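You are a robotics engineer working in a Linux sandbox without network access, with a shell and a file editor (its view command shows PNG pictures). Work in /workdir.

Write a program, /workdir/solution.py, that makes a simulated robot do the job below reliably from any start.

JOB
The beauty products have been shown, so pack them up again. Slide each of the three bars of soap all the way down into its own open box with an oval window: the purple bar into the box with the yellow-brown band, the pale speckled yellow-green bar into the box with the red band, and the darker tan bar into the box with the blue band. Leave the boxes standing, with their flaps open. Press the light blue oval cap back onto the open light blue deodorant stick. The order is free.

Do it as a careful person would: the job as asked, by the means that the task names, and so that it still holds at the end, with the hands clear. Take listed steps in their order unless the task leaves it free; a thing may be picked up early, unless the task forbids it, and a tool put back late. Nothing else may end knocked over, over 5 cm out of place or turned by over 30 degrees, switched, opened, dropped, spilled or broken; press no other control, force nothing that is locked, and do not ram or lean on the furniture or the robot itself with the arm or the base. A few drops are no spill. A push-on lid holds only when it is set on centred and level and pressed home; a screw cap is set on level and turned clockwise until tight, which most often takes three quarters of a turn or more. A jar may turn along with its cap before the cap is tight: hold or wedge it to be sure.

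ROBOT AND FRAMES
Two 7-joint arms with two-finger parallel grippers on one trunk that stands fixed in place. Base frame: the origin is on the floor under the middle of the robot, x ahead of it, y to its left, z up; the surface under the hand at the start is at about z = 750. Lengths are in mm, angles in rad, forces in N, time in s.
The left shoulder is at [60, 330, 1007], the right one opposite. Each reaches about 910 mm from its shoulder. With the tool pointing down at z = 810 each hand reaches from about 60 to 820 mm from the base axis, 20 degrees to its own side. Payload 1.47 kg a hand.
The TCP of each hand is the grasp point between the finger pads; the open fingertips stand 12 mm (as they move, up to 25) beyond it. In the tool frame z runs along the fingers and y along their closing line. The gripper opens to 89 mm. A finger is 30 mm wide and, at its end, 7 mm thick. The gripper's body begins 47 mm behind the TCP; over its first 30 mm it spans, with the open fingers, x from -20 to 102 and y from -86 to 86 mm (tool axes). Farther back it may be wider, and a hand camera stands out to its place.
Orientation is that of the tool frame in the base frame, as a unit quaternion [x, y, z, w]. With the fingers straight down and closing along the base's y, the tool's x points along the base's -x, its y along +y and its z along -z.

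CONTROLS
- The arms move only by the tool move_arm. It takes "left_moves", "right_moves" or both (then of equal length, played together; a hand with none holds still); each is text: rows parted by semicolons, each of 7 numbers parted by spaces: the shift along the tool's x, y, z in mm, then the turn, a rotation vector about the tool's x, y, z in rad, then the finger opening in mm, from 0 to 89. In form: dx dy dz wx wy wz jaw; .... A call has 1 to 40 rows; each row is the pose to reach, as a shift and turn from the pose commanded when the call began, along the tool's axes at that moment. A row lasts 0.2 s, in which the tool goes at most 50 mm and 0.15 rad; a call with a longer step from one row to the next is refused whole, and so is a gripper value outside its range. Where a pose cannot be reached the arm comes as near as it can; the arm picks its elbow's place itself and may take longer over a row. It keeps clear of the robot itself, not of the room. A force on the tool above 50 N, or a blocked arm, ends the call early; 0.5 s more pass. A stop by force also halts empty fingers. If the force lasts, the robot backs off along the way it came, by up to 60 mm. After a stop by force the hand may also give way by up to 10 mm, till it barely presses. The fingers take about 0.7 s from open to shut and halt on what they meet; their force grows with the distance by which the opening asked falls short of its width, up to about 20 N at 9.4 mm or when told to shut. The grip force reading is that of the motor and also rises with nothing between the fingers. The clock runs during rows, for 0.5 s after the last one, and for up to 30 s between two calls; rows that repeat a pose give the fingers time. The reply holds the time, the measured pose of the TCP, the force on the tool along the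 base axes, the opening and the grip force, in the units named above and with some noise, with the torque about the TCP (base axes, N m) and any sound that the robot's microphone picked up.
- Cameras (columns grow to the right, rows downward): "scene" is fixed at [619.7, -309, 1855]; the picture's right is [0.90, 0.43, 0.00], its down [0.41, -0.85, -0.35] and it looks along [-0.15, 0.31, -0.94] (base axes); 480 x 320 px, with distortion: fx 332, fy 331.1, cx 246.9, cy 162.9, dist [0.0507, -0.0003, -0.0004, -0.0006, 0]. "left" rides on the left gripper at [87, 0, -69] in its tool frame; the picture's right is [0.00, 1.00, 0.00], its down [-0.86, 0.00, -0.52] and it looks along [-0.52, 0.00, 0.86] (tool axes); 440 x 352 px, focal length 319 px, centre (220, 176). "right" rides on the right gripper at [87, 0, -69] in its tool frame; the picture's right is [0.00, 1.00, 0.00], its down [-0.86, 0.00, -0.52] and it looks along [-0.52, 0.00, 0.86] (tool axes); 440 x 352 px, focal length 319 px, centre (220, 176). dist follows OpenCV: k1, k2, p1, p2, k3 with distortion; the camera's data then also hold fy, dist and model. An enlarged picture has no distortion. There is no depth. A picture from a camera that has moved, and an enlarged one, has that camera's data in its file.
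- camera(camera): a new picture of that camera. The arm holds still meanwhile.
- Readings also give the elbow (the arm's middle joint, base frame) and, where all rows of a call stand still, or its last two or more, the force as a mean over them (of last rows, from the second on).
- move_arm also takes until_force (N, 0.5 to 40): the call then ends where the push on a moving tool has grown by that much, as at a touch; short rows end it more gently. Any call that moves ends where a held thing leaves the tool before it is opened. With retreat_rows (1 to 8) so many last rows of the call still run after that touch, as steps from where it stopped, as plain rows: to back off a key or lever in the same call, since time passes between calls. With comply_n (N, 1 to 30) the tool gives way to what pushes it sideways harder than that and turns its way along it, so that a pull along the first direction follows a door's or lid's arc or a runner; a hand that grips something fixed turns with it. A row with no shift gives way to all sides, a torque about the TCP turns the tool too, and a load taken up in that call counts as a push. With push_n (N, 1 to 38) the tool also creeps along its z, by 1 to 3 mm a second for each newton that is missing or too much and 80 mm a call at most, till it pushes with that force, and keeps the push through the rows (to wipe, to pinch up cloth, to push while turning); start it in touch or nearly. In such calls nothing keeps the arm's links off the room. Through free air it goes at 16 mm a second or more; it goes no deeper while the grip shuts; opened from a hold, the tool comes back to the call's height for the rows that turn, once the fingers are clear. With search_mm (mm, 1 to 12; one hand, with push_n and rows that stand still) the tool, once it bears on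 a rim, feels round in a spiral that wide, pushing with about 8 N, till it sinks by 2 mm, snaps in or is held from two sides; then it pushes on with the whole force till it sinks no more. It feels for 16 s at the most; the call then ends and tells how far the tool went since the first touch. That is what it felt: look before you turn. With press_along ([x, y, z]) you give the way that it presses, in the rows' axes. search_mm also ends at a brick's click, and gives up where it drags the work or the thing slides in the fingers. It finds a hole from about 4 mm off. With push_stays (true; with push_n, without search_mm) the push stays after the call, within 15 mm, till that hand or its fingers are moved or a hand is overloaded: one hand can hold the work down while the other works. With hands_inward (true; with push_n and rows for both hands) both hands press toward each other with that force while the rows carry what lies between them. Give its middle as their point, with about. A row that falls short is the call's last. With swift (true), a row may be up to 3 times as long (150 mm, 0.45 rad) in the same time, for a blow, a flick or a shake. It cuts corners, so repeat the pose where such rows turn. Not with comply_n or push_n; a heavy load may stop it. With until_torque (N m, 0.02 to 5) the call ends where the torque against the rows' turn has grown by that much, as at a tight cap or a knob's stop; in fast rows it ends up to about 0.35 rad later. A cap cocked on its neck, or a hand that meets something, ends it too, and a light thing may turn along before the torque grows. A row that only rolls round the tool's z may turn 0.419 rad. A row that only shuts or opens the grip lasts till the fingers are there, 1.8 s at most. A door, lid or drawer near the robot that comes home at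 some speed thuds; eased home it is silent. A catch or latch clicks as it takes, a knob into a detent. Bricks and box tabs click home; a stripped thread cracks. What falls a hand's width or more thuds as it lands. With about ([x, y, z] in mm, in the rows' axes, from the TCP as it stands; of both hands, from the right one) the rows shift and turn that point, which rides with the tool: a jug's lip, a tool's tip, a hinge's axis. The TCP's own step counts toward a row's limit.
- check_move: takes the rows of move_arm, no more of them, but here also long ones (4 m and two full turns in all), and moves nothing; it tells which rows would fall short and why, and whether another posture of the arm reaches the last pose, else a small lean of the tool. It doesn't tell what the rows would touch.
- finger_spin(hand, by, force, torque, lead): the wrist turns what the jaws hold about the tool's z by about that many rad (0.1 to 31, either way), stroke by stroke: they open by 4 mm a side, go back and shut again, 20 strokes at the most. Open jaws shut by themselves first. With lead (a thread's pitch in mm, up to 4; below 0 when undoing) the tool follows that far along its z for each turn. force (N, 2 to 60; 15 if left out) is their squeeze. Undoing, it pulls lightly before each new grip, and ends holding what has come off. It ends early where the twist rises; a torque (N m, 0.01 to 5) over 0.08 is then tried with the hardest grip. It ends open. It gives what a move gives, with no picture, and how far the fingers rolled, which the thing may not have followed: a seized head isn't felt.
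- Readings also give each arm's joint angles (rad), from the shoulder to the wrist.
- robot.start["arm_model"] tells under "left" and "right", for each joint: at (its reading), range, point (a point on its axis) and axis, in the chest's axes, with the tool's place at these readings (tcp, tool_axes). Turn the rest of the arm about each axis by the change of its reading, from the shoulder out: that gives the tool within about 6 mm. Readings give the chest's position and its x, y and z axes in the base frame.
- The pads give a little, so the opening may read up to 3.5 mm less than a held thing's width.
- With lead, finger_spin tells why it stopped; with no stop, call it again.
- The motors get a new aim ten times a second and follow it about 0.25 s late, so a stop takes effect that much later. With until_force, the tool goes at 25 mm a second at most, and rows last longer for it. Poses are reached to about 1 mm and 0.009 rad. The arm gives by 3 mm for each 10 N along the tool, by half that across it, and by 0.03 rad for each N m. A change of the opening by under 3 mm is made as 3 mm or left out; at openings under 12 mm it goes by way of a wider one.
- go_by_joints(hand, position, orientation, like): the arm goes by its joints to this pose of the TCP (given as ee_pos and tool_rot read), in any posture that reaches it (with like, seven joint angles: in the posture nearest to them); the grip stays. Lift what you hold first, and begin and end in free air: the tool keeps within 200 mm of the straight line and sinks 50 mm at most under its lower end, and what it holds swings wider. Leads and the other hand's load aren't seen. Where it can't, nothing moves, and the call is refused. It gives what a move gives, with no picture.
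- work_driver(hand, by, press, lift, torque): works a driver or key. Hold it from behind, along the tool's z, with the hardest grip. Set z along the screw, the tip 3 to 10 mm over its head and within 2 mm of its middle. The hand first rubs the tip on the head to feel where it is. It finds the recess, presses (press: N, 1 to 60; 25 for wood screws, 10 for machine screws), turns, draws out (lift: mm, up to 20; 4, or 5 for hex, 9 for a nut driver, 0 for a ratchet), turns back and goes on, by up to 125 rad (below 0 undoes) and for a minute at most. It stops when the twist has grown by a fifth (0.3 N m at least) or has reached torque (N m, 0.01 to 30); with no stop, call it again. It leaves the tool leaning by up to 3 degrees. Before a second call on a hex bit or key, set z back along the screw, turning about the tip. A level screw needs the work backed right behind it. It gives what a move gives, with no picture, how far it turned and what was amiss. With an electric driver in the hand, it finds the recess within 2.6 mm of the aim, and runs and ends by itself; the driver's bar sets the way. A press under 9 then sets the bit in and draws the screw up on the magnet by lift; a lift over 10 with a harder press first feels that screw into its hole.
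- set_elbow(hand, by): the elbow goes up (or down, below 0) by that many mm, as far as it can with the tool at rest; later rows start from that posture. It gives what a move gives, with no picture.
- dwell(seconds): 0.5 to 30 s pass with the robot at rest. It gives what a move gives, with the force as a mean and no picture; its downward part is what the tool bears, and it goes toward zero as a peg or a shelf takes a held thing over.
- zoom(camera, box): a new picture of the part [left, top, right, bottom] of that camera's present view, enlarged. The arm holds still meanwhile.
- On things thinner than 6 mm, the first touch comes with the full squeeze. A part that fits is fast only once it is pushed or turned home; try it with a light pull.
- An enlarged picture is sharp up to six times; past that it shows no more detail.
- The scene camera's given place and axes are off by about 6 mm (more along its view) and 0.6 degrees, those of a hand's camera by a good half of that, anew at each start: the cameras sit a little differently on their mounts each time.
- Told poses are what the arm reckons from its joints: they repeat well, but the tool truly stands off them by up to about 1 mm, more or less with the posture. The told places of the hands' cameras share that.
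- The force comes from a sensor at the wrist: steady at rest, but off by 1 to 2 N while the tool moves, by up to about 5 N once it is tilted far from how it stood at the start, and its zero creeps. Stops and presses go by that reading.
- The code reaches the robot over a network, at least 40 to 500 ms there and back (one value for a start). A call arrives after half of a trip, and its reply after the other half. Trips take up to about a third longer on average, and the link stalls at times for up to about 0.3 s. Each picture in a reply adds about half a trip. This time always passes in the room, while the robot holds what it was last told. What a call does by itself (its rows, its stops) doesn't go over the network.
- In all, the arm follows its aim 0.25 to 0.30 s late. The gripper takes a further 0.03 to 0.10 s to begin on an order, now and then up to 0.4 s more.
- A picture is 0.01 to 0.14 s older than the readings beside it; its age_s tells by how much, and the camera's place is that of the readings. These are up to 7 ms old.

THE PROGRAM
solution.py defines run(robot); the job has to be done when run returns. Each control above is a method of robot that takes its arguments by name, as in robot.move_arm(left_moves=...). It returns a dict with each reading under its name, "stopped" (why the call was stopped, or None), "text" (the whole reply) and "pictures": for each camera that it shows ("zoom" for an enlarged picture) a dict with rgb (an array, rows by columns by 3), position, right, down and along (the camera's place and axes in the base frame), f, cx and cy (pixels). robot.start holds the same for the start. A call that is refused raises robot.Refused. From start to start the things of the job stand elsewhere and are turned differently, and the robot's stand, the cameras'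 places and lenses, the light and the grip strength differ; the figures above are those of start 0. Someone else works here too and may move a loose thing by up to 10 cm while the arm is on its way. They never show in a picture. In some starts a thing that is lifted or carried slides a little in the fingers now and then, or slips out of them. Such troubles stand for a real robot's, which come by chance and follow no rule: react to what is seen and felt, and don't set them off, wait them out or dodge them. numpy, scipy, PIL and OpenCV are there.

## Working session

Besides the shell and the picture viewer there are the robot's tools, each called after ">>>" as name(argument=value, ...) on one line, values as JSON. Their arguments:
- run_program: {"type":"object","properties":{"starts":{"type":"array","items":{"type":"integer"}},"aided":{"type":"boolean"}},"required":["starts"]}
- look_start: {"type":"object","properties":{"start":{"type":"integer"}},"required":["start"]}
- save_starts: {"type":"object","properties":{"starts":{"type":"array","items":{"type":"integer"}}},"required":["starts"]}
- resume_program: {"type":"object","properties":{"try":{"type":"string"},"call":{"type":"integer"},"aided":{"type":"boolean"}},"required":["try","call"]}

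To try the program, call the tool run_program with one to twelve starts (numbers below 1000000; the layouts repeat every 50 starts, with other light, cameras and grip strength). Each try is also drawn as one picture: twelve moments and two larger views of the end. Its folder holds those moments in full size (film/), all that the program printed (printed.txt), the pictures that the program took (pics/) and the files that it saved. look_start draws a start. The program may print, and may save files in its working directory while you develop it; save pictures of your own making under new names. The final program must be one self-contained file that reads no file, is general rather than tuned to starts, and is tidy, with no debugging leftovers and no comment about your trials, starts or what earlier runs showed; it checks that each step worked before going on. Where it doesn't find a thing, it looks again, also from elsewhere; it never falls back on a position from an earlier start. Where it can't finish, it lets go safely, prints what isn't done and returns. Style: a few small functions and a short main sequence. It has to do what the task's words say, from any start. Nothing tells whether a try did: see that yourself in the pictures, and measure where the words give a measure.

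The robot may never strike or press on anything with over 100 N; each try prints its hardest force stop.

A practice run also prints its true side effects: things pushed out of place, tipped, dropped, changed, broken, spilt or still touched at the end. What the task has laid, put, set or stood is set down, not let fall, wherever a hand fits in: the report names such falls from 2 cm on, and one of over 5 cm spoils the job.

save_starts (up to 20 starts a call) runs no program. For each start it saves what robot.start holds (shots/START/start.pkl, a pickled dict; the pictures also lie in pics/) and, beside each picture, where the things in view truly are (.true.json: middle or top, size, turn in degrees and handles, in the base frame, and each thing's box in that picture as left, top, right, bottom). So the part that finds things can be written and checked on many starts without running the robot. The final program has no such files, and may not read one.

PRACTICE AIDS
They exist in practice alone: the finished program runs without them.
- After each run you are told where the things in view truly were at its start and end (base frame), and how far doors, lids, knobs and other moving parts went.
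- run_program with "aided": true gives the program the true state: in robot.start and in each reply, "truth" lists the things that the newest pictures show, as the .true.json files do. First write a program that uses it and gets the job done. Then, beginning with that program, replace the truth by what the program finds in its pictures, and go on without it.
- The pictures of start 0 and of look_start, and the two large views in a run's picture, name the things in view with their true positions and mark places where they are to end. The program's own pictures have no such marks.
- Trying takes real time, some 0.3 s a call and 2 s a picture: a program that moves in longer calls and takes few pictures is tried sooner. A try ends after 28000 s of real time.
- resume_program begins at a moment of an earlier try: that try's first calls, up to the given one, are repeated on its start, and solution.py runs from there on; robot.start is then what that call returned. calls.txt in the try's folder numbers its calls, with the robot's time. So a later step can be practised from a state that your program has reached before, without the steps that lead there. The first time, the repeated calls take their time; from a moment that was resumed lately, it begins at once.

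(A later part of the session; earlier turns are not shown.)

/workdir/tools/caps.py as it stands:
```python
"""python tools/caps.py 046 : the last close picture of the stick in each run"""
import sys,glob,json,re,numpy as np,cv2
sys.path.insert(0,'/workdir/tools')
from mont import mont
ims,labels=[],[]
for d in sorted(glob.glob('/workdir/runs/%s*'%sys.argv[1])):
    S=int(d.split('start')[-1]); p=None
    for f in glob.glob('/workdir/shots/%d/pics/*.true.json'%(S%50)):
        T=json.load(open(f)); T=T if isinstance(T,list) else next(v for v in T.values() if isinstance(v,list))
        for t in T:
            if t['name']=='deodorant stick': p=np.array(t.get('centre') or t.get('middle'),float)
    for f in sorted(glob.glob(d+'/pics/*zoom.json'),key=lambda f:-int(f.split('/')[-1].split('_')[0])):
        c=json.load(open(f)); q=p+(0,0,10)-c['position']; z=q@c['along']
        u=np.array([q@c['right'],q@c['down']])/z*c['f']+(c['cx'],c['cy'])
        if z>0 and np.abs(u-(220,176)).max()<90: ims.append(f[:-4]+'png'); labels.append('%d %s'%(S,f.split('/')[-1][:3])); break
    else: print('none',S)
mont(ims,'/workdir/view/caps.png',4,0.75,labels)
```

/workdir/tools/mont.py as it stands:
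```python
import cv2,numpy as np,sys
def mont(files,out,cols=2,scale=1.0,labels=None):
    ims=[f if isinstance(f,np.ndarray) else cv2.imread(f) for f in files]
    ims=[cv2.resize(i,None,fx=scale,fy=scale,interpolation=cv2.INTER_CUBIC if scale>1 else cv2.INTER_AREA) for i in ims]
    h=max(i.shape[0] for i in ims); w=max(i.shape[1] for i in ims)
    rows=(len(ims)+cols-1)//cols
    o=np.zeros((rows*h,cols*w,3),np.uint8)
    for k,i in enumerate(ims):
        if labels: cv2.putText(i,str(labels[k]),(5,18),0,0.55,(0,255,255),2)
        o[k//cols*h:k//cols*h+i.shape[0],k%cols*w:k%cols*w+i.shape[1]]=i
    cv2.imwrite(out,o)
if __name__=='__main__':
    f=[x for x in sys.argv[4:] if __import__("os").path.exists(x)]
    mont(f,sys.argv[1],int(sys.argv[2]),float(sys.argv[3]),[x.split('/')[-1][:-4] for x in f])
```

```bash
cd /workdir; cmp solution.py tools/final_v4.py && echo same; python tools/caps.py 048; ls -la view/caps.png; wc -l solution.py
```

```text
same
-rw-r--r-- 1 agent agent 1338412 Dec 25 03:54 view/caps.png
1271 solution.py
```

View /workdir/view/caps.png

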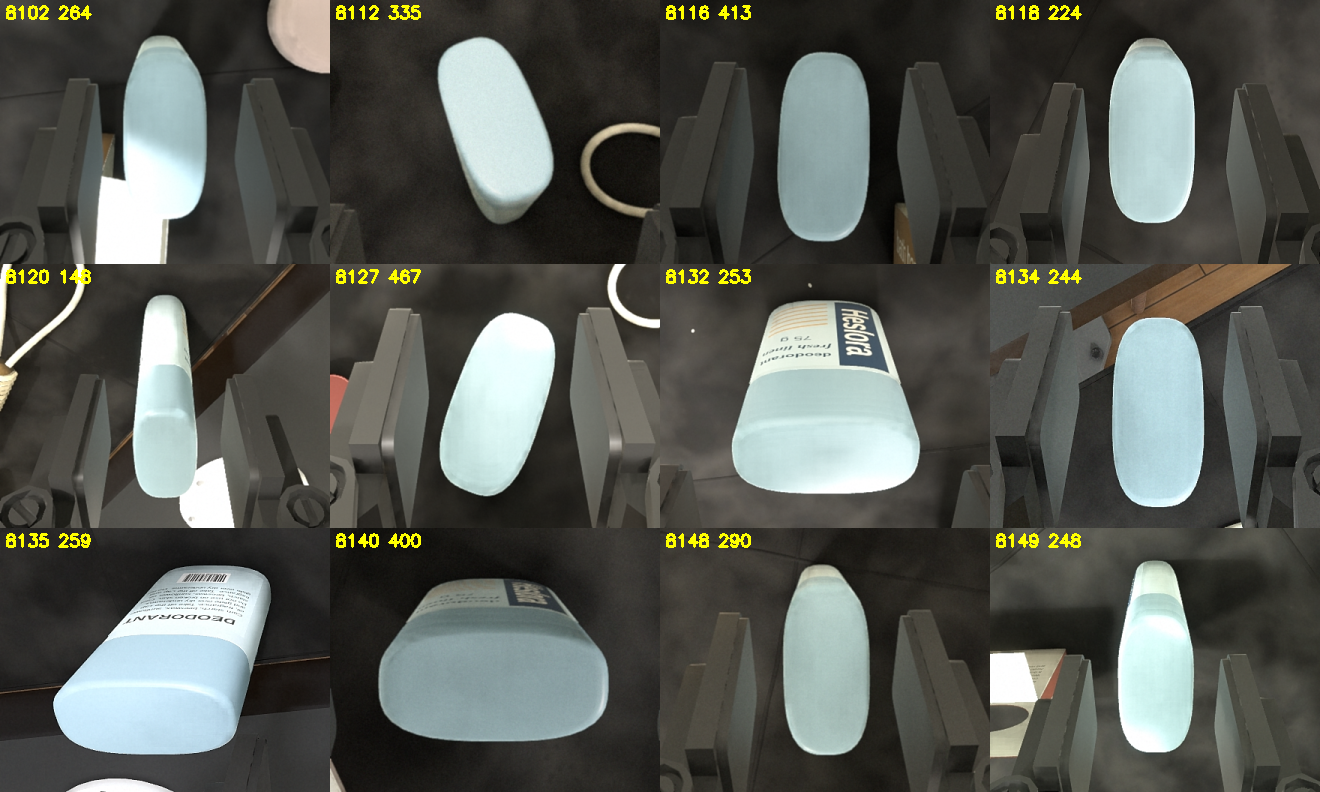

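```bash
cd /workdir; cat tools/caps.py | head -30; for d in $(ls -d */048* */*048* 048* 2>/dev/null | sort -u); do echo "== $d"; [ -f $d/printed.txt ] && cat $d/printed.txt; done 2>/dev/null | head -150
```

```text
"""python tools/caps.py 046 : the last close picture of the stick in each run"""
import sys,glob,json,re,numpy as np,cv2
sys.path.insert(0,'/workdir/tools')
from mont import mont
ims,labels=[],[]
for d in sorted(glob.glob('/workdir/runs/%s*'%sys.argv[1])):
    S=int(d.split('start')[-1]); p=None
    for f in glob.glob('/workdir/shots/%d/pics/*.true.json'%(S%50)):
        T=json.load(open(f)); T=T if isinstance(T,list) else next(v for v in T.values() if isinstance(v,list))
        for t in T:
            if t['name']=='deodorant stick': p=np.array(t.get('centre') or t.get('middle'),float)
    for f in sorted(glob.glob(d+'/pics/*zoom.json'),key=lambda f:-int(f.split('/')[-1].split('_')[0])):
        c=json.load(open(f)); q=p+(0,0,10)-c['position']; z=q@c['along']
        u=np.array([q@c['right'],q@c['down']])/z*c['f']+(c['cx'],c['cy'])
        if z>0 and np.abs(u-(220,176)).max()<90: ims.append(f[:-4]+'png'); labels.append('%d %s'%(S,f.split('/')[-1][:3])); break
    else: print('none',S)
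mont(ims,'/workdir/view/caps.png',4,0.75,labels)
== runs/041_start6048
== runs/048_start8102
== runs/048_start8112
the tan soap would not go to the blue box in this grip
== runs/048_start8116
the purple soap has slipped out of the fingers
the tan soap caught on the blue box
the speckled soap has slipped out of the fingers
== runs/048_start8118
== runs/048_start8120
== runs/048_start8127
the tan soap has slipped out of the fingers
the purple soap has slipped out of the fingers
the purple soap has slipped out of the fingers
== runs/048_start8132
== runs/048_start8134
the speckled soap is at the red box, but there is no room to feel whether it is all the way down
== runs/048_start8135
the speckled soap has slipped out of the fingers
== runs/048_start8140
== runs/048_start8148
== runs/048_start8149
the cap would not go to the stick in this grip
```

```bash
cd /workdir; grep -n "^def " solution.py | tail -45; sed -n '/^def run/,$p' solution.py
```

```text
489:def heading_of(tool):
493:def fingertip(jaw):
498:def fingers(jaw):
506:def hand(jaw):
699:def best_vantage(arm, thing, tools, liking):
710:def look_at(arm, thing):
715:def slant_views(arm, thing):
726:def lookalikes(shape, pose):
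732:def agreeing_fits(thing, views, options):
742:def inspect(arms, thing, overviews):
762:def guesses(shapes, views, leaning):
781:def likeness(thing, looks):
796:def find(arms, scene, names, views, overviews):
823:def survey(arms, scene):
842:def locate(arm, thing, tool):
867:def still_there(arm, thing):
876:def see_load(arm, start):
893:def learn_load(arm):
903:def check_load(arm):
936:def tip_at(point, heading, lean, jaw):
942:def grips(shape):
959:def way_in(grip, pose, back):
966:def way_home(grip, pose, corner, depth):
980:def effort(arm, points, way, obstacles):
994:def cheapest(steps):
998:def rate(arm, grip, pose, way, obstacles):
1004:def choose(arm, grip, obstacles, poses, ways, spare_ways):
1013:def on_table(arm, grip, pose, obstacles):
1019:def at_target(arm, grip, target, obstacles):
1027:def free_spots(scene, obstacles, count=8):
1036:def stood_up(arm, grip, spots, obstacles):
1043:def plan_job(arms, scene, item, target):
1061:def plan_push(arms, scene, shape, target):
1082:def pick(item, step):
1114:def present_grip(arm):
1118:def set_down(step):
1134:def put_away(arm):
1145:def bring_home(step, target):
1175:def feel_top(step, target, force):
1190:def push_home(arms, scene, name):
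1207:def carry_out(plan):
1221:def advance(arms, scene):
1243:def withdraw(arms):
1254:def persist(robot, step, limit):
1264:def run(robot):
def run(robot):
    scene = Scene()
    arms = left, right = Arm(robot, "left", scene), Arm(robot, "right", scene)
    left.other, right.other = right, left
    persist(robot, partial(advance, arms, scene), ROUNDS)
    persist(robot, partial(withdraw, arms), 4)
    for name in sorted(scene.todo):
        print(f"not done: the {name} is not home at the {JOBS[name]}")
```

```bash
cd /workdir; ls runs/048_start8112; sed -n 1145,1262p solution.py
```

```text
calls.txt
film
film.png
pics
printed.txt
solution.py
def bring_home(step, target):
    """Lower the load into the box or over the stick, as far as the fingers may go, and let go of it."""
    arm, item, scene, limit = step.arm, step.arm.load, step.arm.scene, 2 * step.cost + 6
    for nudge in (0, 0, 1.8, -1.8):
        locate(arm, target, step.way(present_grip(arm), step.pose)[-1])
        step = at_target(arm, present_grip(arm), target, scene.obstacles(target))
        if step.cost > limit:
            break
        arm.travel(step.way(present_grip(arm), step.pose)[0])
        check_load(arm)
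        if not still_there(arm, target):
            continue
        way = step.way(present_grip(arm), step.pose @ frame((0, nudge, 0)))
        scene.placed.add(item.name)
        arm.creep(*way, stride=1.4, until_force=TOUCH)
        if (arm.pose @ item.pose)[2, 3] < TABLE + MOUTH[item.shape.kind] - 14:
            if item.shape.kind == "cap":
                arm.move(raised(arm.aim, -18), stride=1, until_force=PRESS)
                target.shape = CAPPED
            arm.set_jaw(min(arm.jaw + 8, OPEN))
            arm.move(raised(arm.aim, 30), stride=10)
            return
        print(f"the {item.name} caught on the {target.name}")
        arm.move(raised(arm.aim, 20), stride=5)
        scene.placed.remove(item.name)
        if apply(present_grip(arm).tool, np.vstack(fingers(arm.jaw)))[:, 2].min() > item.shape.size[2] - 11:
            break
    raise Trouble(f"the {item.name} would not go to the {target.name} in this grip")


def feel_top(step, target, force):
    """Push down with shut fingers at the step's pose; tells how far above it they were stopped."""
    arm = step.arm
    locate(arm, target, target.pose @ step.pose)
    tool = target.pose @ step.pose
    arm.travel(arm.above(tool))
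    arm.set_jaw(0)
    arm.creep(raised(tool, 15), stride=4, until_force=TOUCH)
    arm.creep(raised(tool, -12), stride=1.2, until_force=force)
    rise = arm.pose[2, 3] - tool[2, 3]
    arm.move(arm.above(arm.aim), stride=15)
    arm.set_jaw(OPEN)
    return rise


def push_home(arms, scene, name):
    """Push on a placed item, and feel whether its top is where it has to be."""
    target = scene.things[JOBS[name]]
    step, rise = plan_push(arms, scene, THINGS[name][0], target), 0.0
    scene.mishaps.update([target.name, (step.arm, target.name)])
    if step.cost < 9:
        rise = feel_top(step, target, PRESS if name == "cap" else TOUCH)
    else:
        print(f"the {name} is at the {target.name}, but there is no room to feel whether it is all the way down")
    if rise > 3:
        raise Trouble(f"the {name} stands {rise:.0f} mm too high")
    scene.placed.remove(name)
    if rise < -6:
        raise Trouble(f"the {name} is not at the {target.name}")
    scene.todo.remove(name)


def carry_out(plan):
    arm = plan.take.arm
    arm.scene.mishaps.update([(arm, plan.take.grip.style), plan.item.name])
    pick(plan.item, plan.take)
    if plan.target:
        bring_home(plan.leave, plan.target)
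    else:
        inside = plan.take.grip.tool @ np.linalg.inv(plan.leave.grip.tool)
        arm.load = Thing(plan.item.name, plan.leave.grip.shape, arm.load.pose @ inside)
        arm.bias = np.linalg.inv(inside) @ arm.bias @ inside
        set_down(plan.leave)
    arm.scene.mishaps.subtract([(arm, plan.take.grip.style)])


def advance(arms, scene):
    """Take the next step of the job; tells whether there was one to take."""
    for arm in arms:
        put_away(arm)
    pending = [name for name in JOBS if name in scene.todo and JOBS[name] in scene.things]
    for name in pending:
        if name in scene.placed and scene.mishaps[JOBS[name]] < PUSHES:
            push_home(arms, scene, name)
            return True
    ready = [name for name in pending if name in scene.things and scene.mishaps[name] < CARRIES]
    if scene.missing() <= scene.unfound:
        plans = [plan_job(arms, scene, scene.things[name], scene.things[JOBS[name]]) for name in ready]
        if plans and cheapest(plans).cost < np.inf:
            carry_out(cheapest(plans))
            return True
        scene.mishaps["search"] += 1
        if not scene.missing() or scene.mishaps["search"] > SEARCHES:
            return False
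    survey(arms, scene)
    return True


def withdraw(arms):
    """Park both hands empty; a load that cannot be put away is lowered where it is, till something bears it."""
    for arm in arms:
        with suppress(Trouble):
            put_away(arm)
        if arm.load:
            arm.move(raised(arm.aim, TABLE - arm.aim[2, 3]), stride=4, until_force=TOUCH)
            arm.set_jaw(OPEN)
        arm.park()


def persist(robot, step, limit):
    """Repeat a step as long as it has more to do or runs into trouble."""
    for _ in range(limit):
        try:
            if not step():
                return
        except (Trouble, robot.Refused) as trouble:
            print(trouble)
```

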